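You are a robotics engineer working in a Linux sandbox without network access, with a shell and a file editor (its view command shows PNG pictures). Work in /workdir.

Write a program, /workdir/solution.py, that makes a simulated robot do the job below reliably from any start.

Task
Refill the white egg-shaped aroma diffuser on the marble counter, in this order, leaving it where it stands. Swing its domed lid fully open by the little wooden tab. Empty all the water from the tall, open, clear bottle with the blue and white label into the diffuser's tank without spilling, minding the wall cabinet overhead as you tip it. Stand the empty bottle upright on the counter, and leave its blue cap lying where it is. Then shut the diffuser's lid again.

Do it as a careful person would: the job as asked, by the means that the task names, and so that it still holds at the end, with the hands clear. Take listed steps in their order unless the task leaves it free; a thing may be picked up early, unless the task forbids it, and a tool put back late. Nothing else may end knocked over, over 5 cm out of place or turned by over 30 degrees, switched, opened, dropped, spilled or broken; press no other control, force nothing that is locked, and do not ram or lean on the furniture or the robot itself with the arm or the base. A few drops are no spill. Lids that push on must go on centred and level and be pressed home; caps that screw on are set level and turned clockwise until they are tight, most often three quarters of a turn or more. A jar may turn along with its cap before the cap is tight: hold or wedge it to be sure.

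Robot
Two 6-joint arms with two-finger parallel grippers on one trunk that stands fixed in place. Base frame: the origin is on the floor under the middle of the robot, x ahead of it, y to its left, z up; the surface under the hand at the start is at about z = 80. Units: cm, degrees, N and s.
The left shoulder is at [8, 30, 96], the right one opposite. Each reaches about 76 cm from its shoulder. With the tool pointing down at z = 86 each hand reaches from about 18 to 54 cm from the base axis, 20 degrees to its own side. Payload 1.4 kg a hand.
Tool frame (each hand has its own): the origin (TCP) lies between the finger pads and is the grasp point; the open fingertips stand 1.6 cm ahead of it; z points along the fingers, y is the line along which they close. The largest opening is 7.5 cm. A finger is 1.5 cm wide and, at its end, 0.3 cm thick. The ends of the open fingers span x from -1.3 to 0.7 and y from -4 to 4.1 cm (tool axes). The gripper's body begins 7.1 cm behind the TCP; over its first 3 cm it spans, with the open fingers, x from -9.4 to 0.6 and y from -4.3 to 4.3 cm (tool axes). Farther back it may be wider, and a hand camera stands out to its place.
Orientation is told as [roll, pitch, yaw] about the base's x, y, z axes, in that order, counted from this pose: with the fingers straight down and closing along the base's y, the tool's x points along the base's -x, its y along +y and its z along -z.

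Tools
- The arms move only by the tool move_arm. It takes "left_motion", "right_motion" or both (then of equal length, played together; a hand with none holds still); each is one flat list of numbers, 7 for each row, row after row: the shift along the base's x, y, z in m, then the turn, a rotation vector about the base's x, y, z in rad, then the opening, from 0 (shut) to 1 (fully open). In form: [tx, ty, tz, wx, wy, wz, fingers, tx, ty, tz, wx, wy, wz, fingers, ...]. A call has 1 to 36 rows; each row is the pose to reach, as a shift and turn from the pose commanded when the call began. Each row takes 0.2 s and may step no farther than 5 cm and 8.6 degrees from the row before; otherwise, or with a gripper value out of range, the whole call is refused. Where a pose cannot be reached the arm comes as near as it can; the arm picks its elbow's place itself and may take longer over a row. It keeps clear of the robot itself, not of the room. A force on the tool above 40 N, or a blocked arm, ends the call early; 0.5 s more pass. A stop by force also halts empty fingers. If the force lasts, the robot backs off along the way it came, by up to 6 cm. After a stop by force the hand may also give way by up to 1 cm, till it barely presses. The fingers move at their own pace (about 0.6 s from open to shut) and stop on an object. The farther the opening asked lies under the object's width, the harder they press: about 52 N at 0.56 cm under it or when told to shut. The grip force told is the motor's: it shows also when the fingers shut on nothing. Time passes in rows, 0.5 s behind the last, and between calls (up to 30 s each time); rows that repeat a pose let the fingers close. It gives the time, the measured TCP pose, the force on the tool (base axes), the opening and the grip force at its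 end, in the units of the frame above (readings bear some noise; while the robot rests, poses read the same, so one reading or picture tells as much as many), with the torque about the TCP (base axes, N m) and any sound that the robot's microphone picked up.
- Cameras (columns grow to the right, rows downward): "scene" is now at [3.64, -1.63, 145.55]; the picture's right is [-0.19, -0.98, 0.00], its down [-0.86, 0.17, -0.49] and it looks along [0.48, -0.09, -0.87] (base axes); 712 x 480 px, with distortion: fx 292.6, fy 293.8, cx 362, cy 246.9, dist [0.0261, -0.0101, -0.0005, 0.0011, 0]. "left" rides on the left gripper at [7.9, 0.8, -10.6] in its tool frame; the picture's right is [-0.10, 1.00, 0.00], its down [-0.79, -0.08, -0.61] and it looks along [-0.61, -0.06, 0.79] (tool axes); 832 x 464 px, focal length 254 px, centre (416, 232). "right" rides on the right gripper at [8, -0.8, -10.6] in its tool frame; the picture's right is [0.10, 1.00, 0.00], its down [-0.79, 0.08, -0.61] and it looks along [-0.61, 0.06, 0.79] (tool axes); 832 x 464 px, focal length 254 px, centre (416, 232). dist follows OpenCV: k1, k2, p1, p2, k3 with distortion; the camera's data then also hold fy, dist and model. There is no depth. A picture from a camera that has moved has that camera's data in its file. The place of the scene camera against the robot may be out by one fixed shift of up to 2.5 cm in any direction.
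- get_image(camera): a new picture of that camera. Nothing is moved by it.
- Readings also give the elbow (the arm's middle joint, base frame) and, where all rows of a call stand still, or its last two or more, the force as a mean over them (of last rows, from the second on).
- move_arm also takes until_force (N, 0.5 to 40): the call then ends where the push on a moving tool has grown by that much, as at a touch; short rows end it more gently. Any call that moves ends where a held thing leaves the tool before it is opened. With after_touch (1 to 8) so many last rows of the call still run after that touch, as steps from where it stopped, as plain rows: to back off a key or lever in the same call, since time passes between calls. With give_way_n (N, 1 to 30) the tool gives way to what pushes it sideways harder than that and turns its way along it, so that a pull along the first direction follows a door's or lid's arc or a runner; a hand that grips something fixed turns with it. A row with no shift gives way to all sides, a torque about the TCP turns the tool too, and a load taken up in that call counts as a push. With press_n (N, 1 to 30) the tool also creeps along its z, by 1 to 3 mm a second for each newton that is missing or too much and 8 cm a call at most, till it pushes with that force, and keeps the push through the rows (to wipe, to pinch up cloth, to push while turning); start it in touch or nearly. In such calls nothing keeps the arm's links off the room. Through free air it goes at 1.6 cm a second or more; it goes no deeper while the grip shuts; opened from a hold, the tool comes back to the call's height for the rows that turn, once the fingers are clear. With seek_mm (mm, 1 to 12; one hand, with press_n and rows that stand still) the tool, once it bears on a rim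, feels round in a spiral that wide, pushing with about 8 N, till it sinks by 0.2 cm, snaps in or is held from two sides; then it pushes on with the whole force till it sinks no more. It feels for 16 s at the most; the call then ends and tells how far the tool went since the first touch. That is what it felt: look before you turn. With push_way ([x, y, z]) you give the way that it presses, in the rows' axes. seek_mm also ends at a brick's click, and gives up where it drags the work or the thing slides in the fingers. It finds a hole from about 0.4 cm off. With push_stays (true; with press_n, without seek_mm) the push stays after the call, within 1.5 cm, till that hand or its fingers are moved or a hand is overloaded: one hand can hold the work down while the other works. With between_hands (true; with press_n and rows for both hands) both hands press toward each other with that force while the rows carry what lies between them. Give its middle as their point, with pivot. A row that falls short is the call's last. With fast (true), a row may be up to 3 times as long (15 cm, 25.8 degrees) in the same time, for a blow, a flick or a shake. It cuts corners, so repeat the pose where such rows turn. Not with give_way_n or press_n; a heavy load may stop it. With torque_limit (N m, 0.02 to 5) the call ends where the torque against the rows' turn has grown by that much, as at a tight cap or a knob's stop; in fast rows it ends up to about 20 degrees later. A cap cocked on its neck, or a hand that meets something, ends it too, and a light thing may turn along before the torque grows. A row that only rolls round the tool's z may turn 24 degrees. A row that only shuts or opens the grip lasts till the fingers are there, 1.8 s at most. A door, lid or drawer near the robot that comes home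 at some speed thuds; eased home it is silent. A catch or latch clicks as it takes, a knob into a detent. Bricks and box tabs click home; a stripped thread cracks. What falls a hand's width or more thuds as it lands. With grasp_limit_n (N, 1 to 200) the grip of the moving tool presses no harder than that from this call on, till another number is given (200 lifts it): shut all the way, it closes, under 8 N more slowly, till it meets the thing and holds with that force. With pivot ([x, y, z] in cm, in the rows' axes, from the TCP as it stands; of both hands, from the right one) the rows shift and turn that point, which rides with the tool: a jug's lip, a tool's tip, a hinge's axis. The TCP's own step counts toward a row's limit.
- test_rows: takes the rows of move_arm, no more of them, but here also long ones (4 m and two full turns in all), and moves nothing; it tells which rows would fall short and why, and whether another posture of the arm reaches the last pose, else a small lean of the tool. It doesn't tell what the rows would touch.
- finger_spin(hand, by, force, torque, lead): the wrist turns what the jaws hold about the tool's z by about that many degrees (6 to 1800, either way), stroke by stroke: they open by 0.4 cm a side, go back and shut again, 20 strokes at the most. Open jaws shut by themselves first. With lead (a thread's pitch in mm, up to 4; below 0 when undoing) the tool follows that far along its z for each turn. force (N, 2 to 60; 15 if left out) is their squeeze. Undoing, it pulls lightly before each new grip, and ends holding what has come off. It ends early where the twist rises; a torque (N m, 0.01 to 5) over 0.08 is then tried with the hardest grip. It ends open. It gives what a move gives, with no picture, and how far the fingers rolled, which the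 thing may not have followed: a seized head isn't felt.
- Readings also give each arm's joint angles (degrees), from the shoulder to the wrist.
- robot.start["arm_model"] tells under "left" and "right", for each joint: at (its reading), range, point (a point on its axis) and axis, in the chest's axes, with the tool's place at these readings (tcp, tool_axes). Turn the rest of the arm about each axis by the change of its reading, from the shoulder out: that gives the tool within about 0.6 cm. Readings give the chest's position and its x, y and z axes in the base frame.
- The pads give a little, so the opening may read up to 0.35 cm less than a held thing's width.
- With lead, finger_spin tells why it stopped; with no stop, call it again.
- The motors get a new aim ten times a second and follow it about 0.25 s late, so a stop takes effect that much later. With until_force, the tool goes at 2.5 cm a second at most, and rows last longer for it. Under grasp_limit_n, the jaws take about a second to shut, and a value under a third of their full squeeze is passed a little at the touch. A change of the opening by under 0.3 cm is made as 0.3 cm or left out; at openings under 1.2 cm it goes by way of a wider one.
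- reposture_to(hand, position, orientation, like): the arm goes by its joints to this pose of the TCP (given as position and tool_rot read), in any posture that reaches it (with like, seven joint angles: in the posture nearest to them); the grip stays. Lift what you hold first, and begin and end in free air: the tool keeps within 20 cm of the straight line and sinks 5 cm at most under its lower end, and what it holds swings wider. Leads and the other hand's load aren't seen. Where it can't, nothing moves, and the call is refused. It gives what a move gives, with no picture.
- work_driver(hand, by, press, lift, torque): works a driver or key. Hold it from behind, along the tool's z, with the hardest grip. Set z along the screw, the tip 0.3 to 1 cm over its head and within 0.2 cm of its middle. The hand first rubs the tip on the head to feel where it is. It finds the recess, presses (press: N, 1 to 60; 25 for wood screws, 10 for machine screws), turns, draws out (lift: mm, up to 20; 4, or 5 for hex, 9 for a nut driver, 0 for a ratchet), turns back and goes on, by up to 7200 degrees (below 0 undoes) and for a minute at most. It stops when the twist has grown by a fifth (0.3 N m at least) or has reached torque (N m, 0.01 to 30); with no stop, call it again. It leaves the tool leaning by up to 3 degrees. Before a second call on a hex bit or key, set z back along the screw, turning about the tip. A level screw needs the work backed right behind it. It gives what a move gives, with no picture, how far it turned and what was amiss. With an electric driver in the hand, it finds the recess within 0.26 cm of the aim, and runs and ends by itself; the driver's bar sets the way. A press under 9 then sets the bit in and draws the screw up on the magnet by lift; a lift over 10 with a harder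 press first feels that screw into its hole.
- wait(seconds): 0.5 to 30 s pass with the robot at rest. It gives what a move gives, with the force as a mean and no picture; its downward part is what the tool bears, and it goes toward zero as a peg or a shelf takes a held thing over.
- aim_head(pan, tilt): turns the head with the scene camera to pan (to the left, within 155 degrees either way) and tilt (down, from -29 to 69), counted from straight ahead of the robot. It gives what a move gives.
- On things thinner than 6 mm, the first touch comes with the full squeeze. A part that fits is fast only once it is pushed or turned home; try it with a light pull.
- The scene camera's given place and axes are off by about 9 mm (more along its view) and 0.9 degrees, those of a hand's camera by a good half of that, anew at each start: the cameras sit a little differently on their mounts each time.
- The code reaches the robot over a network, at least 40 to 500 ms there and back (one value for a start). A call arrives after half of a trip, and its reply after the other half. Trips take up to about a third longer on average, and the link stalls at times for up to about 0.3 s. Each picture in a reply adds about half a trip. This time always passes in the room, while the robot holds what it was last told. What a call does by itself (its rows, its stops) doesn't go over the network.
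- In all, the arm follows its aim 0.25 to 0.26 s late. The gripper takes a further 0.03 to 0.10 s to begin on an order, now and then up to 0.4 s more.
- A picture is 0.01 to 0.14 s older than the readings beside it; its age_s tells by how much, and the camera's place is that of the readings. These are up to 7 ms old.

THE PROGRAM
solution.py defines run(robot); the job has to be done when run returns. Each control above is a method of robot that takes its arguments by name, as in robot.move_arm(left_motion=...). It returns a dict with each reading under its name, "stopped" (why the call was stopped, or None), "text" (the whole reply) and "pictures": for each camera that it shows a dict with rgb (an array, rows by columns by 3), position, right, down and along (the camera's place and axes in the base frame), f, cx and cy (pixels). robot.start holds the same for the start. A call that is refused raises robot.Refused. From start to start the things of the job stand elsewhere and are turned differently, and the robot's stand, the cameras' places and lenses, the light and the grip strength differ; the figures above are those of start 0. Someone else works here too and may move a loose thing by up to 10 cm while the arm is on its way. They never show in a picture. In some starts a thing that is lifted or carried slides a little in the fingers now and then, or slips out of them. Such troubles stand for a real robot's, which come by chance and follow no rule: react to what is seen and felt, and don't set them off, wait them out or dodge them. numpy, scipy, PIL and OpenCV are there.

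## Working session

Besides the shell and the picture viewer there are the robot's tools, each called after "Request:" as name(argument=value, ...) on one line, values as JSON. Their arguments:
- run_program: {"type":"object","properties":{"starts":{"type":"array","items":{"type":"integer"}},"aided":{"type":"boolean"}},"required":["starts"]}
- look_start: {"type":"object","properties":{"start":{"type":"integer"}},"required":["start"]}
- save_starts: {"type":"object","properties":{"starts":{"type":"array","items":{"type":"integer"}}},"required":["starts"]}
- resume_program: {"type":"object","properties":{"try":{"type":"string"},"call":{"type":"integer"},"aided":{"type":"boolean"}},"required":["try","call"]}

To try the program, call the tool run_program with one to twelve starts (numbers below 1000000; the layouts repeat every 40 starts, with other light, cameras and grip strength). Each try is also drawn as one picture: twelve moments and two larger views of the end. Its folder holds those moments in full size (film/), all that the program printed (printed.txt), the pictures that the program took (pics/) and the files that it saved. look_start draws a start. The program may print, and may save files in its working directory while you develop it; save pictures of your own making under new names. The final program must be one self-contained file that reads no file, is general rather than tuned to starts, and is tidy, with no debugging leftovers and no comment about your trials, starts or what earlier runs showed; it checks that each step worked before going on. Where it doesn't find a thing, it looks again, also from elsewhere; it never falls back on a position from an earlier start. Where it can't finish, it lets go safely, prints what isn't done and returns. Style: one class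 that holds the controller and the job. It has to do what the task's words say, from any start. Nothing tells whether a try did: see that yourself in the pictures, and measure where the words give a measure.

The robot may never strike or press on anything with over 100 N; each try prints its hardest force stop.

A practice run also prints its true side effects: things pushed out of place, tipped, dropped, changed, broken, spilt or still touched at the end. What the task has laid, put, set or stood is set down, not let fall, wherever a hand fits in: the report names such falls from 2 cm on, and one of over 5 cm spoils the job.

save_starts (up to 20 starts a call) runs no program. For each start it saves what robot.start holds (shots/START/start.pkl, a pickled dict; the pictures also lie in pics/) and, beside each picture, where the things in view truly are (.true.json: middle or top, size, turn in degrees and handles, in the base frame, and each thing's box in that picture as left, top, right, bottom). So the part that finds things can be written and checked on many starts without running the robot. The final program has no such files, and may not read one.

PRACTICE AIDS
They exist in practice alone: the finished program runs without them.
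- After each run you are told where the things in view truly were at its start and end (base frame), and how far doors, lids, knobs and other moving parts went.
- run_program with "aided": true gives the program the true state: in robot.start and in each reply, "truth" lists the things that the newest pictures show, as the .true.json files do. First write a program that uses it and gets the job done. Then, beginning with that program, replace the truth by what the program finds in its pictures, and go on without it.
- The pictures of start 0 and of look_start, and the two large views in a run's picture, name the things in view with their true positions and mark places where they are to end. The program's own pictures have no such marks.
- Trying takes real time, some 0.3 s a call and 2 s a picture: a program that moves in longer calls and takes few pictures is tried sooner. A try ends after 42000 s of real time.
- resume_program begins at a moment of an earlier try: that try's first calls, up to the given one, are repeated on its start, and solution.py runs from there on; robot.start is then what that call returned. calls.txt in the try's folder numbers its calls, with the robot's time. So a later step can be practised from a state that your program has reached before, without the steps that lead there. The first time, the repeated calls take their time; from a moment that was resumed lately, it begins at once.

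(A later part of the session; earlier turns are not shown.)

```bash
cd /workdir && cat src/30_plan.py src/20_motion.py
```

```text
    # ------------------------------------------------------------------ clearance

    @staticmethod
    def spheres(arm, width, held=None):
        """Centres and radii of balls that together hold the arm, its hand and a bottle in it."""
        finger = FINGER_BALLS + [0, width / 2, 0, 0]
        balls = np.vstack([np.stack([finger, finger * [1, -1, 1, 1]], 1).reshape(-1, 4), HAND_BALLS])
        links = [(arm.knuckle + 4.5 * arm.motor, 3.5), (arm.knuckle + 7.5 * arm.motor, 3.8), (arm.elbow, 6.5),
                 (arm.wrist + 1.2 * arm.motor, 5.1), ((arm.wrist + arm.knuckle) / 2 + 2 * arm.motor, 3.5)]
        links += [(arm.elbow + (arm.wrist - arm.elbow) * t + 2.5 * (1 - t) * UP, 4.6) for t in (0.25, 0.45, 0.65, 0.85)]
        tcp, axes = arm.tcp[..., None, :], np.swapaxes(arm.axes, -1, -2)
        centres = [tcp + balls[:, :3] @ axes, np.stack([centre for centre, _ in links], -2)]
        radii = [balls[:, 3], [radius for _, radius in links]]
        if held is not None:
            centres.append(tcp + (held[0] + BOTTLE_BALLS[:, :3] @ held[1].T) @ axes)
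            radii.append(BOTTLE_BALLS[:, 3])
        return np.concatenate(centres, -2), np.concatenate(radii)

    def from_clutter(self, points):
        cells = np.moveaxis(points - MAP_CORNER, -1, 0)
        return map_coordinates(self.clutter, cells, order=1, mode="nearest")

    def from_lid(self, points, angle=None):
        origin, axes = self.lid(angle=angle)
        points = (points - origin) @ axes
        return np.minimum(profile_distance(DOME_PROFILE, points), box_distance(TAB_MIDDLE, TAB_HALF, points))

    def from_diffuser(self, points, angle=None):
        origin, axes = self.diffuser()
        body = (points - origin) @ axes
        return np.minimum.reduce([profile_distance(FOOT_PROFILE, body), profile_distance(BODY_PROFILE, body),
                                  self.from_lid(points, angle)])

    def from_bottle(self, points):
        foot, axes = self.bottle()
        return profile_distance(BOTTLE_PROFILE, (points - foot) @ axes)

    def gaps(self, hand, q, width=None, held=None, bottle=True, swinging=None, finger=0, pouring=False):
        """How clear the arm is of everything in each of these postures.

        held is the pose in the hand of a bottle yet to be taken; bottle=False leaves the bottle out;
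        swinging is the lid's angle while the fingertips, or that of one finger, work at it;
        pouring lets the bottle close to the tank.
        """
        held = self.bottle_in_hand() if held is None and bottle and self.holder == hand else held
        centres, radii = self.spheres(self.arm(hand, q), self.opening[hand] if width is None else width, held)
        wall, number = self.get("wall")[0], np.arange(len(radii))
        tips = (number < TIP_BALLS) & (finger * (-1) ** number >= 0)
        other = self.arm(OTHER[hand], self.joints[OTHER[hand]])
        cabinet = np.array([wall, 0, COUNTER + CABINET_HEIGHT + 40]), np.array([CABINET_DEPTH + 1, 90, 41])
        distances = [centres[..., 2] - COUNTER + 0.8, centres[..., 1] - self.side_wall,
                     wall - centres[..., 0] + np.where(tips, TILE_THICKNESS, -0.3), box_distance(*cabinet, centres),
                     *(box_distance(*box, np.abs(centres)) for box in TRUNK), self.from_clutter(centres),
                     np.linalg.norm(centres - (other.knuckle + other.tcp) / 2, axis=-1) - 13]
        if pouring:
            in_bottle = number >= len(radii) - len(BOTTLE_BALLS)
            distances += [self.from_diffuser(centres) + 9 * in_bottle, self.from_lid(centres) + 0.6 * in_bottle]
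        elif swinging is None:
            distances.append(self.from_diffuser(centres))
        else:
            distances.append(self.from_diffuser(centres, swinging) + 0.6 + 9 * tips)
        if bottle and held is None:
            distances.append(self.from_bottle(centres))
        return (np.minimum.reduce(distances) - radii).min(-1)

    def wariness(self, hand, q):
        """A cost for coming near the postures in which the arm has been stopped."""
        return sum(12 * np.exp(-(((q - stop) / (15 * DEG)) ** 2).sum(-1)) for stop in self.stops[hand])

    def strain(self, hand, q, least=0.5, **case):
        """The cost of postures: how near they come to things, to the ends of the joints and to a straight elbow."""
        stretch = np.maximum(2 - q[..., 2] / JOINT_LOW[2], 0)
        cost = shortfall(joint_room(q), 6 * DEG) + 4 * stretch ** 2 + self.wariness(hand, q)
        able = cost < 1000
        cost[able] += shortfall(self.gaps(hand, q[able], **case) - least, 2.5 - least, 1.6)
        return cost

    def route(self, hand, start, goal, spread, postures=lambda q: q):
        """Postures from start to goal, by way of two points chosen for a short and clear path."""
        ends = np.array([start, goal])
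        floor = min(0.8, self.gaps(hand, postures(ends)).min() - 0.3)
        for attempt in range(4):
            vias, width = along(ends, [1 / 3, 2 / 3]), np.array([spread, spread]) * (1 + 0.4 * attempt)
            for turn_of_search in range(9):
                tries = vias + width * self.random.normal(size=(200, 2, len(start)))
                tries[0] = vias
                lines = np.concatenate([np.tile(ends[:1], (200, 1, 1)), tries, np.tile(ends[1:], (200, 1, 1))], 1)
                q = postures(along(lines, np.linspace(0, 1, 31)))
                arm, gaps, room = forward(hand, q), self.gaps(hand, q), joint_room(q)
                steps = sum(np.linalg.norm(np.diff(p, axis=1), axis=-1) for p in (arm.tcp, arm.knuckle, 8 * q))
                worry = (1 + np.maximum(3 - gaps, 0) ** 2 + 60 * np.maximum(floor + 0.4 - gaps, 0)
                         + 600 * np.maximum(DEG - room, 0) + self.wariness(hand, q))
                order = np.argsort(((steps + 1) * np.maximum(worry[:, 1:], worry[:, :-1])).sum(1))
                vias, width = tries[order[0]], 0.3 * width + 0.6 * tries[order[:15]].std(0)
                if turn_of_search == 0 and order[0] == 0 and gaps[0].min() > 3:
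                    break
            q = postures(along(lines[order[0]], np.linspace(0, 1, 61)))
            if self.gaps(hand, q).min() > floor and joint_room(q).min() > min(0, joint_room(q[[0, -1]]).min() - 0.001):
                return q
        raise RuntimeError(f"no clear way for the {hand} arm")

    # ------------------------------------------------------------------ planning for the lid

    @staticmethod
    def on_tab(points, angle, way):
        """Where in the lid's frame each set of fingertip points bears on the tab, and how doubtful that is.

        way is 1 for the tab's underside and -1 for its top.
        """
        tip = np.tile(TAB_MIDDLE, (len(points), 1))

        def top(slack):
            outside = np.maximum(points[..., 0] + tip[:, :1] - TAB_MIDDLE[0] - TAB_HALF[0],
                                 np.abs(points[..., 1]) - TAB_HALF[1])
            return (way * points[..., 2] - 3 * np.maximum(outside - slack, 0)).max(1)

        for _ in range(4):
            tip[:, 2] = TAB_MIDDLE[2] - way * (TAB_HALF[2] + top(0))
            placed = points + tip[:, None]
            gap = profile_distance(DOME_PROFILE, placed).min(1)
            if angle < 20 * DEG:
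                below = (placed - HINGE) @ about(1, -angle).T + HINGE
                gap = np.minimum(gap, profile_distance(BODY_PROFILE, below).min(1))
            tip[:, 0] = np.clip(tip[:, 0] + 0.15 - gap, 4.4, 7.0)
        return tip, top(0.15) - top(-0.6) + 3 * np.maximum(0.05 - gap, 0)

    @staticmethod
    def on_dome(points, spot):
        """Where in the lid's frame each set of fingertip points bears on a spot of the dome, and the doubt in it."""
        def top(slack):
            surface = np.interp(np.linalg.norm(points[..., :2] + spot, axis=-1) - slack, *DOME_PROFILE[::-1].T, right=0)
            return (surface - points[..., 2]).max(1)

        return np.outer(top(0), UP) + [*spot, 0], top(0.25) - top(-0.25)

    def on_lid(self, plan, axes, angle):
        """For each set of tool axes, the TCP at which the fingertips bear on the lid, and how doubtful that is."""
        origin, lid_axes = self.lid(angle=angle)
        points = FINGERTIP_POINTS - FINGERTIP
        points[:, 1] *= plan.finger * points[:, 1] >= 0
        points = points @ np.swapaxes(lid_axes.T @ axes, -1, -2)
        tip, doubt = self.on_dome(points, plan.spot) if plan.spot else self.on_tab(points, angle, plan.way)
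        return origin + tip @ lid_axes.T - axes @ plan.tip, doubt

    def swing_costs(self, plan, axes, angle):
        """What it costs to push the lid as planned, at one of its angles, with each of some sets of tool axes."""
        hand, (origin, lid_axes) = plan.hand, self.lid(angle=angle)
        tip = [*plan.spot, DOME_PROFILE[2, 1]] if plan.spot else TAB_MIDDLE + [0.2, 0, -0.5 * plan.way]
        rough = self.solve(hand, origin + lid_axes @ tip - axes @ plan.tip, axes)
        able = (joint_room(rough) > -3 * DEG) & (plan.way * axes[:, :, 2] @ lid_axes[:, 2] > -0.8)
        costs = np.full(len(axes), 2000.0)
        if able.any():
            tcp, doubt = self.on_lid(plan, axes[able], angle)
            lid = max(angle, self.get("lid")[0]) if plan.way > 0 else angle
            reach = np.linalg.norm(tcp - ARM_BASE[hand], axis=1)
            strain = self.strain(hand, self.solve(hand, tcp, axes[able]), width=plan.opening, swinging=lid,
                                 finger=plan.finger, bottle=plan.bottle)
            costs[able] = 3 * doubt ** 2 + 1000 * (doubt > 2.2) + (reach / 70) ** 3 + strain
        return costs * (3 if angle == plan.angles[0] else 1)

    def plan_swing(self, start, end, bottle=True):
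        """The hand, the touch and the hand's turn at each angle that best push the lid from start to end."""
        way, plans = np.sign(end - start), []
        angles = np.linspace(start, end, math.ceil(abs(end - start) / (10.6 * DEG)) + 1)
        choices = np.radians(grid(np.arange(-72, 89, 8), np.arange(-16, 65, 8), np.arange(-108, 109, 12)))
        axes = tool_axes(*choices.reshape(-1, 3).T)
        for spot, finger in LIFTING if way > 0 else SHUTTING:
            tip = FINGERTIP + [0, finger * FULL_OPENING / 2, 0]
            for hand in HANDS:
                plan = SimpleNamespace(hand=hand, spot=spot, finger=finger, way=way, angles=angles, bottle=bottle,
                                       opening=abs(finger) * FULL_OPENING, tip=tip)
                layers = np.array([self.swing_costs(plan, axes, angle) for angle in angles])
                cells, plan.cost = cheapest_path(layers.reshape((-1,) + choices.shape[:-1]), [0.4, 0.4, 0.15])
                plan.turns = choices[tuple(cells.T)]
                plans.append(plan)
            plan = min(plans, key=lambda plan: plan.cost)
            if plan.cost < EASY:
                break
        plan.turns = smoothed(plan.turns, lambda turns: np.mean(
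            [self.swing_costs(plan, tool_axes(*one[:, None]), angle) for one, angle in zip(turns, angles)]))
        return plan

    def swing_postures(self, plan, angles, leads=0.0):
        """The postures of a swing at these angles of the lid, with the fingertips that far ahead of the touch."""
        postures = []
        for angle, lead in np.broadcast(angles, leads):
            at = np.clip((angle - plan.angles[0]) / (plan.angles[-1] - plan.angles[0]), 0, 1)
            axes = tool_axes(*along(plan.turns, [at]).T)
            tcp = self.on_lid(plan, axes, angle)[0] + lead * plan.way * self.lid(angle=angle)[1][:, 2]
            postures.append(self.solve(plan.hand, tcp, axes)[0])
        return np.array(postures)

    def fully_open(self):
        """The angle at which the lid meets its stop, or the wall if that comes first."""
        angles = np.linspace(LID_OPEN, math.pi / 2, 16)
        origin, axes = self.lid(angle=angles)
        reach = (origin[:, None] + revolve(DOME_PROFILE) @ np.swapaxes(axes, 1, 2))[..., 0].max(1)
        return angles[reach < self.get("wall")[0] + TILE_THICKNESS].max(initial=angles[-1])

    def way_out(self, hand, q):
        """The two shifts that best get the fingers clear of the diffuser, and the arm of the standing bottle."""
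        arm, ends = self.arm(hand, q), [np.zeros(3)]
        fingers = arm.tcp + (FINGERTIP_POINTS + np.sign(FINGERTIP_POINTS) * [0, self.opening[hand] / 2, 0]) @ arm.axes.T
        centres, radii = self.spheres(arm, self.opening[hand])
        clear_of_bottle = (self.from_bottle(centres) - radii).min() > 0.5
        for length in (2.2, 3.2):
            lengths = np.linspace(0, length, 8)[1:]
            shifts = ends[-1] + unit(self.random.normal(size=(400, 1, 3))) * lengths[:, None]
            free = np.minimum(self.from_diffuser(fingers + shifts[..., None, :]).min(-1),
                              (self.from_bottle(centres + shifts[..., None, :]) - radii).min(-1) + 0.4)
            strain = self.strain(hand, self.shifted(hand, q, shifts), swinging=self.get("lid")[0],
                                 bottle=clear_of_bottle)
            ease = (free / (lengths + 0.6)).min(1)
            ends.append(shifts[np.argmax(ease + 5 * np.minimum(ease, 0.2) - 0.18 * strain.mean(1)), -1])
        return np.array(ends[1:])

    def shifted(self, hand, q, shifts):
        """The postures in which the tool is shifted from where it is in another."""
        arm = self.arm(hand, q)
        return self.solve(hand, arm.tcp + shifts, arm.axes)

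    # ------------------------------------------------------------------ planning for the bottle

    @staticmethod
    def held_by(grip):
        """The bottle's foot and axes in the hand that has taken it in one of the GRIPS."""
        axes = tool_axes(0, grip[0], 0).T
        return axes @ [0, 0, -grip[1]], axes

    def holding(self, hand, held, foot, axes):
        """The postures that give a held bottle these poses."""
        tool = axes @ held[1].T
        return self.solve(hand, foot - rotate(tool, held[0]), tool)

    def beside(self, hand, held, foot, approach, share):
        """The postures that lie a share of an approach (heading, length, rise) short of holding an upright bottle."""
        share, axes = np.asarray(share)[..., None], about(2, approach[..., 0])
        shift = share ** 2 * approach[..., 2:] * UP - share * approach[..., 1:2] * axes[..., 0]
        return self.holding(hand, held, foot + shift, axes)

    def standing_costs(self, hand, held, places):
        """For each place on the counter, the cost and approach of the best way to take or leave the bottle there."""
        approaches = np.array([[heading * DEG, *way] for heading in range(-100, 101, 8) for way in APPROACHES])
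        feet = np.column_stack([places, np.full(len(places), COUNTER)])[:, None]
        postures = [self.beside(hand, held, feet + lift * UP, approaches, share)
                    for share, lift in ((0, 0), (0.5, 0), (1, 0), (0, LIFT))]
        cost = sum(self.strain(hand, q, width=FULL_OPENING, bottle=False) for q in postures)
        cost += 0.5 * (postures[0][..., 4] - math.pi / 2) ** 2 + 0.7 * approaches[:, 2]
        return cost.min(1), approaches[cost.argmin(1)]

    def pour_postures(self, hand, held, stages, choices):
        """Postures at rows of POUR, for choices of heading, way of tipping from it, extra height and shift aside."""
        tilt, short, height, carry = np.moveaxis(stages, -1, 0)[:4]
        heading, side, extra, aside = np.moveaxis(choices, -1, 0)
        toward = about(2, heading + side)
        tipped = toward @ about(1, tilt)
        origin, axes = self.diffuser()
        offset = np.stack([-short - carry * extra, aside, height + extra], -1)
        lip = origin + axes @ (BODY_PROFILE[-1, 1] * UP) + rotate(toward, offset)
        return self.holding(hand, held, lip - tipped @ LIP, tipped @ about(2, -side))

    def plan_pour(self, hand, held):
        """The best way for this hand to tip the bottle over the open tank."""
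        def costs(stage, choices):
            _, side, extra, aside = np.moveaxis(choices, -1, 0)
            risk = extra * (1 + 0.2 * extra) + aside ** 2 + 0.4 * np.cos(side) ** 2
            return risk * stage[4] + self.strain(hand, self.pour_postures(hand, held, stage, choices), least=stage[5],
                                                 width=2 * BOTTLE_RADIUS, held=held, pouring=True)

        choices = grid(np.radians(np.arange(-100, 101, 10)), np.radians(np.arange(-90, 91, 10)),
                       [0, 1, 2.2, 4, 6], [-1.6, -0.8, 0, 0.8, 1.6])
        cells, cost = cheapest_path(np.array([costs(stage, choices) for stage in POUR]), [0.4, 0.4, 0.1, 0.2])
        path = smoothed(choices[tuple(cells.T)],
                        lambda path: np.mean([costs(stage, one[None]) for stage, one in zip(POUR, path)]))
        overhang = ((PALM_HULL - held[0]) @ held[1][:, 2]).max() - BOTTLE_HEIGHT
        return SimpleNamespace(choices=path, cost=cost + 2 * max(overhang - 0.9, 0) ** 2)

    # ------------------------------------------------------------------ moving

    def read(self, reply):
        for hand in HANDS:
            axes = Rotation.from_euler("xyz", reply[hand + "_tool_rot"], degrees=True).as_matrix() @ TOOL_DOWN
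            told = np.radians(np.delete(reply[hand + "_joint angles"], 2))
            exact = inverse(hand, np.array(reply[hand + "_position"]), axes)
            self.joints[hand] = exact if np.abs(exact - told).max() < 0.25 * DEG else told
            self.width[hand] = reply[hand + "_gripper_width"]

    def send(self, hand, path, **options):
        """Command a row for each posture; tell whether all of them ran."""
        while len(path):
            start, aim = forward(hand, self.command[hand]), forward(hand, path)
            turns = turn_vector(aim.axes @ start.axes.T)
            count = min(36, np.argmax(np.r_[np.linalg.norm(turns, axis=1), math.pi] > 110 * DEG))
            fingers = np.full(len(path), self.opening[hand] / FULL_OPENING)
            rows = np.column_stack([(aim.tcp - start.tcp) / 100, turns, fingers])
            reply = self.robot.move_arm(**{hand + "_motion": rows[:count].ravel().tolist()}, **options)
            self.read(reply)
            if reply["stopped"] or "out of reach" in reply["text"]:
                self.command[hand] = self.joints[hand].copy()
                if self.holder == hand and "left the tool" in str(reply["stopped"]):
                    self.let_go()
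                    raise RuntimeError("the bottle slipped out of the fingers")
                return False
            self.command[hand], path = path[count - 1], path[count:]
        return True

    def lead(self, hand, postures):
        """Go through some postures, one a row, leading each joint by its sag and its friction."""
        lead, rows = self.command[hand] - self.sag[hand] - self.joints[hand], []
        for posture, step in zip(postures, np.diff(postures, axis=0, prepend=self.joints[hand][None])):
            lead = np.clip(lead + 4 * step, -friction(posture), friction(posture))
            rows.append(np.clip(posture + self.sag[hand] + lead, JOINT_LOW - 3 * DEG, JOINT_HIGH + 3 * DEG))
        if not self.send(hand, np.array([(self.command[hand] + rows[0]) / 2] + rows)):
            self.give_way(hand)

    def give_way(self, hand):
        """Take the push off an arm that something holds back, and remember where that was."""
        self.stops[hand].append(self.joints[hand].copy())
        self.sag[hand] = np.zeros(6)
        self.send(hand, np.linspace(self.command[hand], self.joints[hand], 5)[1:])
        raise RuntimeError(f"the {hand} arm was held back on its way")

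    def follow(self, hand, path, speed=15.0):
        """Go through some postures at up to that many cm a second."""
        path = np.vstack([self.joints[hand], path])
        path = along(path, np.linspace(0, 1, 20 * len(path) - 19))
        steps = strides(hand, path) + 1e-9
        count = math.ceil(steps.sum() / (0.2 * speed)) + 2
        pace = np.minimum(np.minimum(np.arange(count), np.arange(count)[::-1]) + 1, 3)
        self.lead(hand, paced(path, steps, np.cumsum(pace) / pace.sum()))

    def sweep(self, hand, postures):
        """Go through some postures without a halt: one a row, or as much slower as the rows' limits ask."""
        rows = np.maximum(strides(hand, postures) / LONGEST_STRIDE, 1)
        self.lead(hand, paced(postures, rows, np.linspace(0, 1, math.ceil(rows.sum()) + 1)))

    @staticmethod
    def apart(hand, one, another):
        return np.linalg.norm(forward(hand, one).tcp - forward(hand, another).tcp)

    def miss(self, hand, goal):
        return self.apart(hand, goal, self.joints[hand])

    def settle(self, hand, goal, tolerance=0.2):
        """Correct a hand in free air till its readings show a posture."""
        for _ in range(3):
            if self.miss(hand, goal) < tolerance and np.abs(goal - self.joints[hand]).max() < 1.5 * DEG:
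                return
            self.note_sag(hand)
            self.follow(hand, goal, 4.0)

    def note_sag(self, hand, limit=3.5):
        """Put what friction can't explain of the joints' lag down to the load, up to a limit in cm."""
        q = self.joints[hand]
        lag = self.command[hand] - q
        self.sag[hand] = np.clip(self.sag[hand], lag - friction(q), lag + friction(q))
        if self.miss(hand, q + self.sag[hand]) > limit or np.abs(self.sag[hand]).max() > 2 * DEG * limit:
            self.give_way(hand)

    def push(self, hand, path, tries, speed=4.0):
        """Follow a short path against a resistance, pushing harder as long as the hand stays behind."""
        goal = forward(hand, path[-1]).tcp
        way = unit(goal - forward(hand, path[0]).tcp)
        for _ in range(tries):
            self.follow(hand, path, speed)
            path = path[-1:]
            self.note("push", hand, 0, path[0])
            if (goal - forward(hand, self.joints[hand]).tcp) @ way < 0.8:
                break
            self.note_sag(hand, 6.0)
        self.sag[hand] = np.zeros(6)

    def grip(self, hand, opening, **options):
        if opening != self.opening[hand]:
            self.opening[hand] = opening
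            self.send(hand, np.tile(self.command[hand], (4, 1)), **options)
```

```bash
cd /workdir/dev && export OMP_NUM_THREADS=1 && cat ed.py && cat g7.py && cat k1.py && cat ../final.sh ../build.sh && head -20 off.py
```

```text
def sub(path, old, new):
    s=open('/workdir/src/'+path).read()
    assert s.count(old)==1, (path, s.count(old), old[:70])
    open('/workdir/src/'+path,'w').write(s.replace(old,new))
H,V,M,P,J='00_head.py','10_vision.py','20_motion.py','30_plan.py','40_job.py'
def cut(path, a, b, new):
    s=open('/workdir/src/'+path).read()
    assert s.count(a)==1,(s.count(a),a); i=s.index(a); k=s.index(b,i) if b else len(s)
    open('/workdir/src/'+path,'w').write(s[:i]+new+s[k:])
"redo the logged surveys with the present code"
from rep import *
import copy
m=load()
for run in sys.argv[1:]:
    rb=Fake(run); out=[]; prev=None
    for i,V,T in pickle.load(open(f'/workdir/keep/{run}/surveys.pkl','rb')):
        j=m.Dev(rb); j.log=[]; vars(j).update(copy.deepcopy(V)); rb.i=i-1; j.withdraw=lambda *a:None; e=''
        try: j.survey()
        except m.Trouble as t: e=' !'+str(t)[4:12]
        D=T['aroma diffuser']; ev=[l.split()[-1] for l in j.log if 'lid search' in l]
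        out.append('%d: y%+.0f l%.0f%+.0f ev%s%s'%(i,(j.get('diffuser')[5]/m.DEG-D['yaw']+270)%360-180,T['aroma diffuser lid']['now'],j.get('lid')[0]/m.DEG-T['aroma diffuser lid']['now'],ev[-1] if ev else '',e))
    print(run[4:],' | '.join(out),flush=True)
"the job's flow on an ideal arm with ideal eyes"
from off import *
import io,contextlib
class Kin:
    start={'pictures':{}}
    Refused=type('Refused',(Exception,),{})
    def __init__(s,j): s.j=j; s.q={h:REST.copy() for h in HANDS}; s.w={h:0 for h in HANDS}; s.t=0; s.gap={}; s.step=''
    def rep(s):
        r=dict(stopped=None,text='')
        for h in HANDS:
            a=forward(h,s.q[h]); r.update({h+'_position':a.tcp,h+'_tool_rot':Rotation.from_matrix(a.axes@TOOL_DOWN).as_euler('xyz',degrees=True),h+'_joint angles':np.insert(s.q[h]/DEG,2,0),h+'_gripper_width':s.w[h],h+'_contact_force':[0,0,0]})
        return r
    def wait(s,**k): return s.rep()
    aim_head=wait
    def move_arm(s,**k):
        h='left' if 'left_motion' in k else 'right'; R=np.reshape(k[h+'_motion'],(-1,7)); a=forward(h,s.j.command[h]); s.t+=.2*len(R)+.8
        Z=np.vstack([np.zeros(7),R]); M=turn(Z[:,3:6])
        if np.linalg.norm(np.diff(Z[:,:3],axis=0),axis=1).max()>.05 or np.linalg.norm(turn_vector(M[1:]@M[:-1].transpose(0,2,1)),axis=1).max()>8.6*DEG: raise s.Refused('step too long')
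        for q in inverse(h,a.tcp+100*R[:,:3],turn(R[:,3:6])@a.axes):
            s.q[h]=np.clip(s.q[h],q-friction(q),q+friction(q)); j=s.j
            c,r=j.spheres(forward(h,s.q[h]),6.8 if j.holder==h else 7.5*R[-1,6],j.bottle_in_hand() if j.holder==h else None)
            import inspect; st=[f.f_code.co_name for f in iter(lambda f=[inspect.currentframe()]:(f.__setitem__(0,f[0].f_back),f[0])[1],None)]
            where='/'.join(n[:5] for n in st[::-1] if n in('draw_back','survey','open_lid','shut_lid','take_bottle','pour','stand_bottle','go','carry','close_in','push'))
            G=dict(clut=j.from_clutter(c)-r,wall=j.get('wall')[0]+.8-c[:,0]-r,cnt=c[:,2]-80-r+1.9*(np.arange(len(r))>45))
            if not j.holder: G['BOT']=(j.from_bottle(c)-r)+9*((np.arange(len(r))<31)&('take_' in where and 'go' not in where or 'stand' in where))-.7
            if 'go' in where or 'carry' in where: G['dif']=j.from_diffuser(c)-r
            for n,g in G.items():
                if g.min()<s.gap.get(n,(0.1,))[0]: s.gap[n]=(g.min(),g.argmin(),where)
        s.w[h]=6.5 if 'grasp_limit_n' in k or s.j.holder==h else 7.5*R[-1,6]
        return s.rep()
for s in map(int,sys.argv[1:]):
    j,T=ideal(s); j.robot=Kin(j); t=time.process_time(); o=[]
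    for h in HANDS: j.command[h]=REST.copy(); j.opening[h]=0
    j.view=lambda *a:None; j.search_fingers=j.track=j.search=j.search_lid=j.search_walls=j.map_clutter=lambda *a:True
    j.lid_follows=lambda a,w:(j.reset('lid',a,[1]),True)[1]
    j.note=lambda tag,*a:o.append('%s%s %.1f'%(getattr(a[0],'hand','p')[0],'%+d'%a[0].finger if getattr(a[0],'finger',0) else '',a[0].cost)) if tag=='plan' else o.append('moved %.0f'%np.linalg.norm(j.bottle()[0]-j.home)) if tag=='stood' else None
    f=io.StringIO()
    with contextlib.redirect_stdout(f): j.refill()
    print(s,', '.join(o),'| %ds+%ds'%(j.robot.t,time.process_time()-t),' '.join('%s %.1f/%d %s'%(n,*v) for n,v in j.robot.gap.items()),f.getvalue().replace('The diffuser is refilled and shut, and the bottle stands on the counter.','OK').replace('\n',' '),flush=True)
#!/bin/bash
cd /workdir; cat src/*.py > dev/core.py
{ cat src/*.py | grep -v '^ *self\.note("'; printf '\n\ndef run(robot):\n    DiffuserRefill(robot).refill()\n'; } > solution.py
python -c "import solution" && grep -c . solution.py
#!/bin/bash
cd /workdir; cat src/*.py > dev/core.py; cat src/*.py "$@" > solution.py
import sys,pickle,json,time; sys.path.insert(0,'/workdir/dev'); sys.path.insert(0,'/workdir')
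from core import *
from mont import mont
DiffuserRefill.note=lambda *a:None
np.set_printoptions(precision=2,suppress=True,linewidth=170)
def truth(s):
    T={}
    for c in ['scene','left','right']:
        for t in json.load(open(f'/workdir/shots/{s}/pics/000_{c}.true.json'))['things']: T.setdefault(t['name'],t)
    return T
def job(s):
    st=pickle.load(open(f'/workdir/shots/{s}/start.pkl','rb')); return DiffuserRefill(SimpleNamespace(start=st)),st
def overlay(j,v,r,sc=1):
    im=cv2.resize(np.ascontiguousarray(v.picture['rgb'][...,::-1]),None,fx=sc,fy=sc,interpolation=cv2.INTER_CUBIC)
    for u,g in zip(j.drawn(v,r.model,r.state),r.good): cv2.circle(im,tuple(((u+.5)*sc-.5).round().astype(int).tolist()),1,(0,255,0) if g else (0,0,255),-1)
    return im
def wrap(a): return (a+180)%360-180
def ideal(s):
    "a job whose state is the truth, with the clutter from the truth"
    from scipy.ndimage import distance_transform_edt as edt
```

```bash
cd /workdir && sed -n 1,330p src/10_vision.py
```

```text
    # ------------------------------------------------------------------ what is known

    def start_filter(self):
        """Lay out the state with the spread of each entry."""
        spreads = {"head": [1.6] * 3 + [0.6 * DEG] * 3, "wall": [5.0], "lid": [0.1 * DEG],
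                   "diffuser": DIFFUSER_SPREAD, "bottle": BOTTLE_SPREAD}
        for hand in HANDS:
            spreads[hand + " joints"] = np.radians([0.7, 1, 1, 2.5, 2, 2.5])
            spreads[hand + " base"] = [1.3] * 3 + [0.7 * DEG] * 2
            spreads[hand + " rest"] = [0.12] * 3 + [0.2 * DEG] * 3
            spreads[hand + " mount"] = [0.4] * 3 + [0.3 * DEG] * 3
        ends = np.cumsum([len(s) for s in spreads.values()])
        self.part = {name: slice(end - len(s), end) for (name, s), end in zip(spreads.items(), ends)}
        self.spread = np.concatenate(list(spreads.values()))
        self.state = np.zeros(len(self.spread))
        self.cov = np.diag(self.spread ** 2)
        for hand in HANDS:
            # However the joints are off, the fingertips stay within millimetres of their reading.
            slope = self.slopes(lambda x: self.tool(hand, x)[0], self.entries(self.arm_parts(hand)))
            gain = self.cov @ slope.T @ np.linalg.inv(slope @ self.cov @ slope.T + 0.5 ** 2 * np.eye(3))
            self.cov -= gain @ slope @ self.cov

    @staticmethod
    def arm_parts(hand):
        return [hand + " joints", hand + " base", hand + " rest"]

    def entries(self, names):
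        return np.concatenate([np.arange(len(self.state))[self.part[name]] for name in names])

    def get(self, name, x=None):
        return (self.state if x is None else x)[self.part[name]]

    def reset(self, name, value, spread):
        """Forget a part of the state and start it anew."""
        part = self.part[name]
        self.state[part] = value
        self.cov[part, :] = self.cov[:, part] = 0
        self.cov[part, part] = np.diag(np.square(spread, dtype=float))

    def loosen(self, name, spread):
        """Allow for a part of the state having changed."""
        self.cov[self.part[name], self.part[name]] += np.diag(np.square(spread, dtype=float))

    def slopes(self, function, entries, x=None):
        x = self.state if x is None else x
        here = function(x)
        slope = np.zeros((len(here), len(x)))
        for k in entries:
            nudged = x.copy()
            nudged[k] += 1e-4
            slope[:, k] = (function(nudged) - here) * 1e4
        return slope

    def arm(self, hand, q, x=None):
        """Where the arm truly is at the joint readings q."""
        base, rest = self.get(hand + " base", x), self.get(hand + " rest", x)
        arm, lean = forward(hand, q + self.get(hand + " joints", x)), tilted(base[3:])
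        for name in ("shoulder", "elbow", "wrist", "knuckle", "tcp"):
            setattr(arm, name, (getattr(arm, name) - ARM_BASE[hand]) @ lean.T + ARM_BASE[hand] + base[:3] + rest[:3])
        arm.axes = turn(rest[3:]) @ lean @ arm.axes
        return arm

    def tool(self, hand, x=None):
        arm = self.arm(hand, self.joints[hand], x)
        return arm.tcp, arm.axes

    def solve(self, hand, tcp, axes):
        """The joint readings at which the tool truly has these poses."""
        base, rest = self.get(hand + " base"), self.get(hand + " rest")
        lean = tilted(base[3:])
        tcp = (tcp - ARM_BASE[hand] - base[:3] - rest[:3]) @ lean + ARM_BASE[hand]
        return inverse(hand, tcp, (turn(rest[3:]) @ lean).T @ axes) - self.get(hand + " joints")

    def diffuser(self, x=None):
        d = self.get("diffuser", x)
        return d[:3] + COUNTER * UP, tilted(d[3:5]) @ about(2, d[5])

    def lid(self, x=None, angle=None):
        """The frame in which the lid's shape is that of the shut lid."""
        origin, axes = self.diffuser(x)
        swung = axes @ about(1, -(self.get("lid", x)[0] if angle is None else np.asarray(angle)))
        return origin + axes @ HINGE - swung @ HINGE, swung

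    def bottle_in_hand(self, x=None):
        b = self.get("bottle", x)
        return b[:3].copy(), self.grip_axes @ tilted(b[3:])

    def bottle(self, x=None):
        """The middle of the bottle's foot, and its axes."""
        if self.holder is None:
            b = self.get("bottle", x)
            return b[:3] + COUNTER * UP, tilted(b[3:])
        tcp, axes = self.tool(self.holder, x)
        foot, held = self.bottle_in_hand(x)
        return tcp + axes @ foot, axes @ held

    def bottle_tilt(self):
        return math.acos(min(self.bottle()[1][2, 2], 1))

    # ------------------------------------------------------------------ pictures

    def view(self, camera, picture=None):
        """A new picture, as channels in which light and colour cast are mere offsets."""
        picture = picture or self.robot.get_image(camera=camera)["pictures"][camera]
        for hand in {camera, self.holder} & set(HANDS):
            self.age_rest(hand)
        rgb = cv2.GaussianBlur(np.asarray(picture["rgb"], np.float32), (0, 0), 0.7)
        logs = np.log(rgb + 12)
        return SimpleNamespace(
            camera=camera, picture=picture, grey=rgb.mean(2), light=np.log(rgb.mean(2) + 12),
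            warmth=logs[..., 0] - logs[..., 2], green=logs[..., 1] - logs[..., 0])

    def camera_pose(self, view, x=None):
        if view.camera == "scene":
            p, error = view.picture, self.get("head", x)
            return p["position"] + error[:3], np.column_stack([p["right"], p["down"], p["along"]]) @ turn(error[3:])
        tcp, axes = self.tool(view.camera, x)
        error = self.get(view.camera + " mount", x)
        return tcp + axes @ (CAMERA_PLACE[view.camera] + error[:3]), axes @ turn(error[3:]) @ CAMERA_AXES[view.camera]

    @staticmethod
    def project(view, pose, points):
        p = view.picture
        local = (points - pose[0]) @ pose[1]
        depth = np.maximum(local[..., 2], 0.5)
        x, y = local[..., 0] / depth, local[..., 1] / depth
        if "dist" in p:
            k1, k2, p1, p2, k3 = p["dist"]
            rr = np.minimum(x * x + y * y, 3.0)
            gain = 1 + rr * (k1 + rr * (k2 + rr * k3))
            x, y = (x * gain + 2 * p1 * x * y + p2 * (rr + 2 * x * x),
                    y * gain + p1 * (rr + 2 * y * y) + 2 * p2 * x * y)
        return np.stack([p["f"] * x + p["cx"], p.get("fy", p["f"]) * y + p["cy"]], -1)

    @staticmethod
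    def sample(channel, pixels):
        return map_coordinates(channel, [pixels[..., 1], pixels[..., 0]], order=1, mode="nearest")

    @staticmethod
    def in_picture(view, pixels, border=3):
        rows, columns = view.grey.shape
        return ((pixels >= border) & (pixels < [columns - border, rows - border])).all(-1)

    @staticmethod
    def depth_inside(corners, pixels):
        """How far pixels lie inside the convex hull of some corners."""
        hull = cv2.convexHull(np.clip(corners, -5000, 5000).astype(np.float32))[:, 0].astype(float)
        edge = unit(np.roll(hull, -1, 0) - hull)
        offset = pixels[:, None] - hull
        return (edge[:, 0] * offset[..., 1] - edge[:, 1] * offset[..., 0]).min(1)

    def frames(self, view, x=None):
        """The pose of each thing that has outlines; those of the diffuser's round parts tell nothing of its turn."""
        body, lid, unturned = self.diffuser(x), self.lid(x), about(2, -self.get("diffuser", x)[5])
        frames = {"diffuser": (body[0], body[1] @ unturned), "lid": (lid[0], lid[1] @ unturned), "tab": lid,
                  "bottle": self.bottle(x), "wall": (np.array([self.get("wall", x)[0], 0, COUNTER]), np.eye(3))}
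        if view.camera != "scene":
            frames["fingers"] = self.tool(view.camera, x)
        return frames

    def silhouette(self, view, pose, frame, corners, spacing):
        """Points and directions, in a thing's own frame, round the outline of a convex part of it."""
        world = corners @ frame[1].T + frame[0]
        if ((world - pose[0]) @ pose[1][:, 2]).min() < 1:
            return np.zeros((0, 3)), np.zeros((0, 3))
        pixels = self.project(view, pose, world).astype(np.float32)
        first = cv2.convexHull(pixels, returnPoints=False).ravel()
        second = np.roll(first, -1)
        lengths = np.linalg.norm(pixels[second] - pixels[first], axis=1)
        reach = np.r_[0, np.cumsum(lengths)]
        count = int(np.clip(reach[-1] / spacing, 8, 110))
        at = (np.arange(count) + 0.5) * reach[-1] / count
        k = np.searchsorted(reach, at) - 1
        step = corners[second[k]] - corners[first[k]]
        return corners[first[k]] + step * ((at - reach[k]) / lengths[k])[:, None], unit(step)

    def outlines(self, view, things, x=None):
        """The outline points that the picture should show of these things."""
        pose, frames, found = self.camera_pose(view, x), self.frames(view, x), []

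        def pixels_of(frame, points):
            return self.project(view, pose, points @ frames[frame][1].T + frames[frame][0])

        def add(frame, points, directions, kind, keep=True):
            keep, kind = np.broadcast_to(keep, len(points)), np.broadcast_to(kind, len(points))
            found.append((np.full(keep.sum(), frame), points[keep], directions[keep], kind[keep]))

        if "diffuser" in things:
            foot, body, dome = revolve(FOOT_PROFILE[1:]), revolve(BODY_PROFILE), revolve(DOME_PROFILE)
            tab = TAB_MIDDLE + TAB_HALF * np.array([[i, j, k] for i in (-1, 1) for j in (-1, 1) for k in (-1, 1)])
            hulls = {"foot": pixels_of("diffuser", foot), "body": pixels_of("diffuser", body),
                     "dome": pixels_of("lid", dome), "tab": pixels_of("tab", tab)}
            points, directions = self.silhouette(view, pose, frames["diffuser"], foot, 5)
            add("diffuser", points, directions, COOLER,
                self.depth_inside(hulls["body"], pixels_of("diffuser", points)) < -3)
            for other, frame, corners in (("dome", "diffuser", body), ("body", "lid", dome)):
                points, directions = self.silhouette(view, pose, frames[frame], corners, 5)
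                pixels = pixels_of(frame, points)
                on_wood = self.depth_inside(hulls["foot"], pixels)
                add(frame, points, directions, np.where(on_wood > 0, WARMER, ANY_EDGE),
                    (np.abs(on_wood) > 2) & (self.depth_inside(hulls[other], pixels) < -1)
                    & (self.depth_inside(hulls["tab"], pixels) < -4))
            points, directions = self.silhouette(view, pose, frames["tab"], tab, 2.5)
            pixels = pixels_of("tab", points)
            add("tab", points, directions, COOLER,
                self.depth_inside(hulls["foot"], pixels) < np.maximum(self.depth_inside(hulls["body"], pixels), -2))
        if "bottle" in things:
            eye = (pose[0] - frames["bottle"][0]) @ frames["bottle"][1]
            for radius, height, count, kind in BOTTLE_RINGS:
                points = circle(radius, height, count)
                outward = unit(points * [1, 1, 0])
                facing = (outward * unit(eye - points)).sum(1)
                seen = (facing > 0.1) | (eye[2] > height + 3) if kind == BLUE_LINE else facing > 0.15
                add("bottle", points, np.cross(UP, outward), kind, seen)
            label = np.vstack([circle(BOTTLE_RADIUS, BAND_LOW, 48), circle(BOTTLE_RADIUS, LABEL_TOP, 48)])
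            points, directions = self.silhouette(view, pose, frames["bottle"], label, 6)
            add("bottle", points, directions, ANY_EDGE, np.abs(directions[:, 2]) > 0.9)
        if "wall" in things:
            points = np.array([[0, y, TILE_HEIGHT] for y in np.arange(-40, 50, 2.5)])
            add("wall", points, np.tile([0.0, 1, 0], (len(points), 1)), TILE_EDGE)
        if "fingers" in things and view.camera != "scene":
            at = np.r_[np.linspace(0.1, 0.9, 7), 1.5, 2.5, np.linspace(3.2, 3.85, 4), np.linspace(4.1, 4.9, 7)]
            at = at[at > 2] if self.width[view.camera] < 2.5 else at
            k = at.astype(int)
            for side in (1, -1):
                corners = (FINGER_OUTLINE + [0, self.width[view.camera] / 2, 0]) * [1, side, 1]
                step = corners[k + 1] - corners[k]
                add("fingers", corners[k] + step * (at - k)[:, None], side * unit(step), BRIGHTER)
        frame, point, direction, kind = (np.concatenate(column) for column in zip(*found))
        model = SimpleNamespace(frame=frame, point=point, direction=direction, kind=kind)
        keep = self.visible(view, pose, frames, model, x)
        return SimpleNamespace(**{key: value[keep] for key, value in vars(model).items()})

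    @staticmethod
    def placed(frames, model, ahead=0.0):
        world = model.point + ahead * model.direction
        for name, (origin, axes) in frames.items():
            mine = model.frame == name
            world[mine] = world[mine] @ axes.T + origin
        return world

    def visible(self, view, pose, frames, model, x):
        """Which outline points neither a thing nor an arm hides."""
        world = self.placed(frames, model)
        pixels = self.project(view, pose, world)
        keep = ((world - pose[0]) @ pose[1][:, 2] > 2) & self.in_picture(view, pixels, -40)
        distance = np.linalg.norm(pose[0] - world, axis=1)
        sight = unit(pose[0] - world)
        steps = np.minimum(np.r_[0.4, 0.8, 1.4, np.arange(2.2, 70, 1.6)], distance[:, None])
        ray = world[:, None] + steps[..., None] * sight[:, None]
        local = {name: (ray - origin) @ axes for name, (origin, axes) in frames.items()}
        for frame, profile in (("diffuser", BODY_PROFILE), ("diffuser", FOOT_PROFILE), ("lid", DOME_PROFILE)):
            keep &= profile_distance(profile, local[frame]).min(1) > -0.12
        keep &= (profile_distance(BOTTLE_PROFILE, local["bottle"]).min(1) > 0.2) | (model.frame == "bottle")
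        for hand in HANDS:
            if hand == view.camera:
                tcp, axes = frames["fingers"]
                finger = FINGER_HULL + [0, self.width[hand] / 2, 0]
                for corners in (PALM_HULL, finger, finger * [1, -1, 1]):
                    inside = self.depth_inside(self.project(view, pose, corners @ axes.T + tcp), pixels)
                    keep &= (inside < -4) | (model.frame == "fingers") | ((world - tcp) @ axes[:, 0] > 1.5)
            else:
                centres, radii = self.spheres(self.arm(hand, self.joints[hand], x), self.width[hand])
                offset = centres - world[:, None]
                nearest = np.clip((offset * sight[:, None]).sum(-1), 0, distance[:, None])
                miss = np.linalg.norm(offset - nearest[..., None] * sight[:, None], axis=-1)
                keep &= (miss > np.maximum(radii, 0.8)).all(1) | (model.frame == "fingers")
        return keep

    def drawn(self, view, model, x, ahead=0.0):
        return self.project(view, self.camera_pose(view, x), self.placed(self.frames(view, x), model, ahead))

    def normals(self, view, model, x):
        pixels = self.drawn(view, model, x)
        tangent = unit(self.drawn(view, model, x, 0.02) - pixels)
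        return pixels, np.column_stack([tangent[:, 1], -tangent[:, 0]])

    def find_edges(self, view, model, pixels, normals, reach):
        """For each outline point, how far along its normal its kind of edge lies, and whether there is one."""
        offsets = np.arange(-reach, reach + 0.01, 0.5)
        line = pixels[:, None] + normals[:, None] * offsets[:, None]

        def at(channel, shift):
            return self.sample(channel, line + shift * normals[:, None])

        warmer = at(view.warmth, 1.2) - at(view.warmth, -1.2)
        strength = np.choose(model.kind[:, None], [
            -warmer, warmer, (at(view.warmth, -3) + at(view.warmth, 3)) / 2 - at(view.warmth, 0),
            2 * np.abs(at(view.light, 1) - at(view.light, -1)) + np.abs(warmer),
            3 * np.abs(at(view.green, 1.2) - at(view.green, -1.2)),
            (at(view.grey, 1) - at(view.grey, -1)) / 150 * (at(view.grey, -3) < 110)])
        rows = np.arange(len(pixels))
        best = np.clip(np.argmax(strength * (1 - 0.3 * (offsets / reach) ** 2), 1), 1, len(offsets) - 2)
        before, peak, after = (strength[rows, best + k] for k in (-1, 0, 1))
        curve = np.minimum(before - 2 * peak + after, -1e-6)
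        shift = offsets[best] + 0.5 * np.clip(0.5 * (before - after) / curve, -1, 1)
        found = (peak > np.where(model.kind == BLUE_LINE, 0.08, 0.13)) & (peak >= 0.97 * np.maximum(before, after))
        return shift, found & self.in_picture(view, line[rows, best])

    def rough_fit(self, view, things, entries):
        """Search the filter's widest doubts for the state whose coloured outlines fall on coloured edges."""
        model = self.outlines(view, things)
        use = model.kind <= BLUE_LINE
        if use.sum() < 10:
            return self.state.copy()
        model = SimpleNamespace(**{key: value[use] for key, value in vars(model).items()})
        pixels, normals = self.normals(view, model, self.state)
        values, vectors = np.linalg.eigh(self.cov)
        root = vectors * np.sqrt(np.maximum(values, 0))
        slope = self.slopes(lambda x: self.drawn(view, model, x).ravel(), entries) @ root
        _, sizes, modes = np.linalg.svd(slope, full_matrices=False)
        sizes, modes = sizes[:8] / math.sqrt(len(pixels)), modes[:8]
        moves, sign = slope @ modes.T, np.where(model.kind == COOLER, -1, 1)
        rows, columns = view.grey.shape
        best = np.zeros((1, len(modes)))
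        for blur, width in ((5.0, 60.0), (3.5, 8.0), (2.0, 3.5), (1.5, 2.0)):
            smooth = cv2.GaussianBlur(view.warmth, (0, 0), blur)
            across, down = (cv2.Sobel(smooth, -1, i, 1 - i) * blur / 3.2 for i in (1, 0))
            valley = (cv2.GaussianBlur(view.warmth, (0, 0), 2.5 * blur) - smooth) * blur
            tries = best[self.random.integers(len(best), size=2000)]
            tries = tries + self.random.normal(size=tries.shape) * np.minimum(1.3, width / sizes)
            tries[:len(best)] = best
            at = np.rint(pixels + (tries @ moves.T).reshape(len(tries), -1, 2)).astype(int)
            u, v = np.clip(at[..., 0], 0, columns - 1), np.clip(at[..., 1], 0, rows - 1)
            strength = np.where(model.kind == BLUE_LINE, valley[v, u],
                                sign * (across[v, u] * normals[:, 0] + down[v, u] * normals[:, 1]))
            score = (np.clip(strength, -0.15, 0.4) * self.in_picture(view, at)).sum(1) - 0.25 * (tries ** 2).sum(1)
            best = tries[np.argsort(-score)[:12]]
        return self.state + root @ modes.T @ best[0]
```

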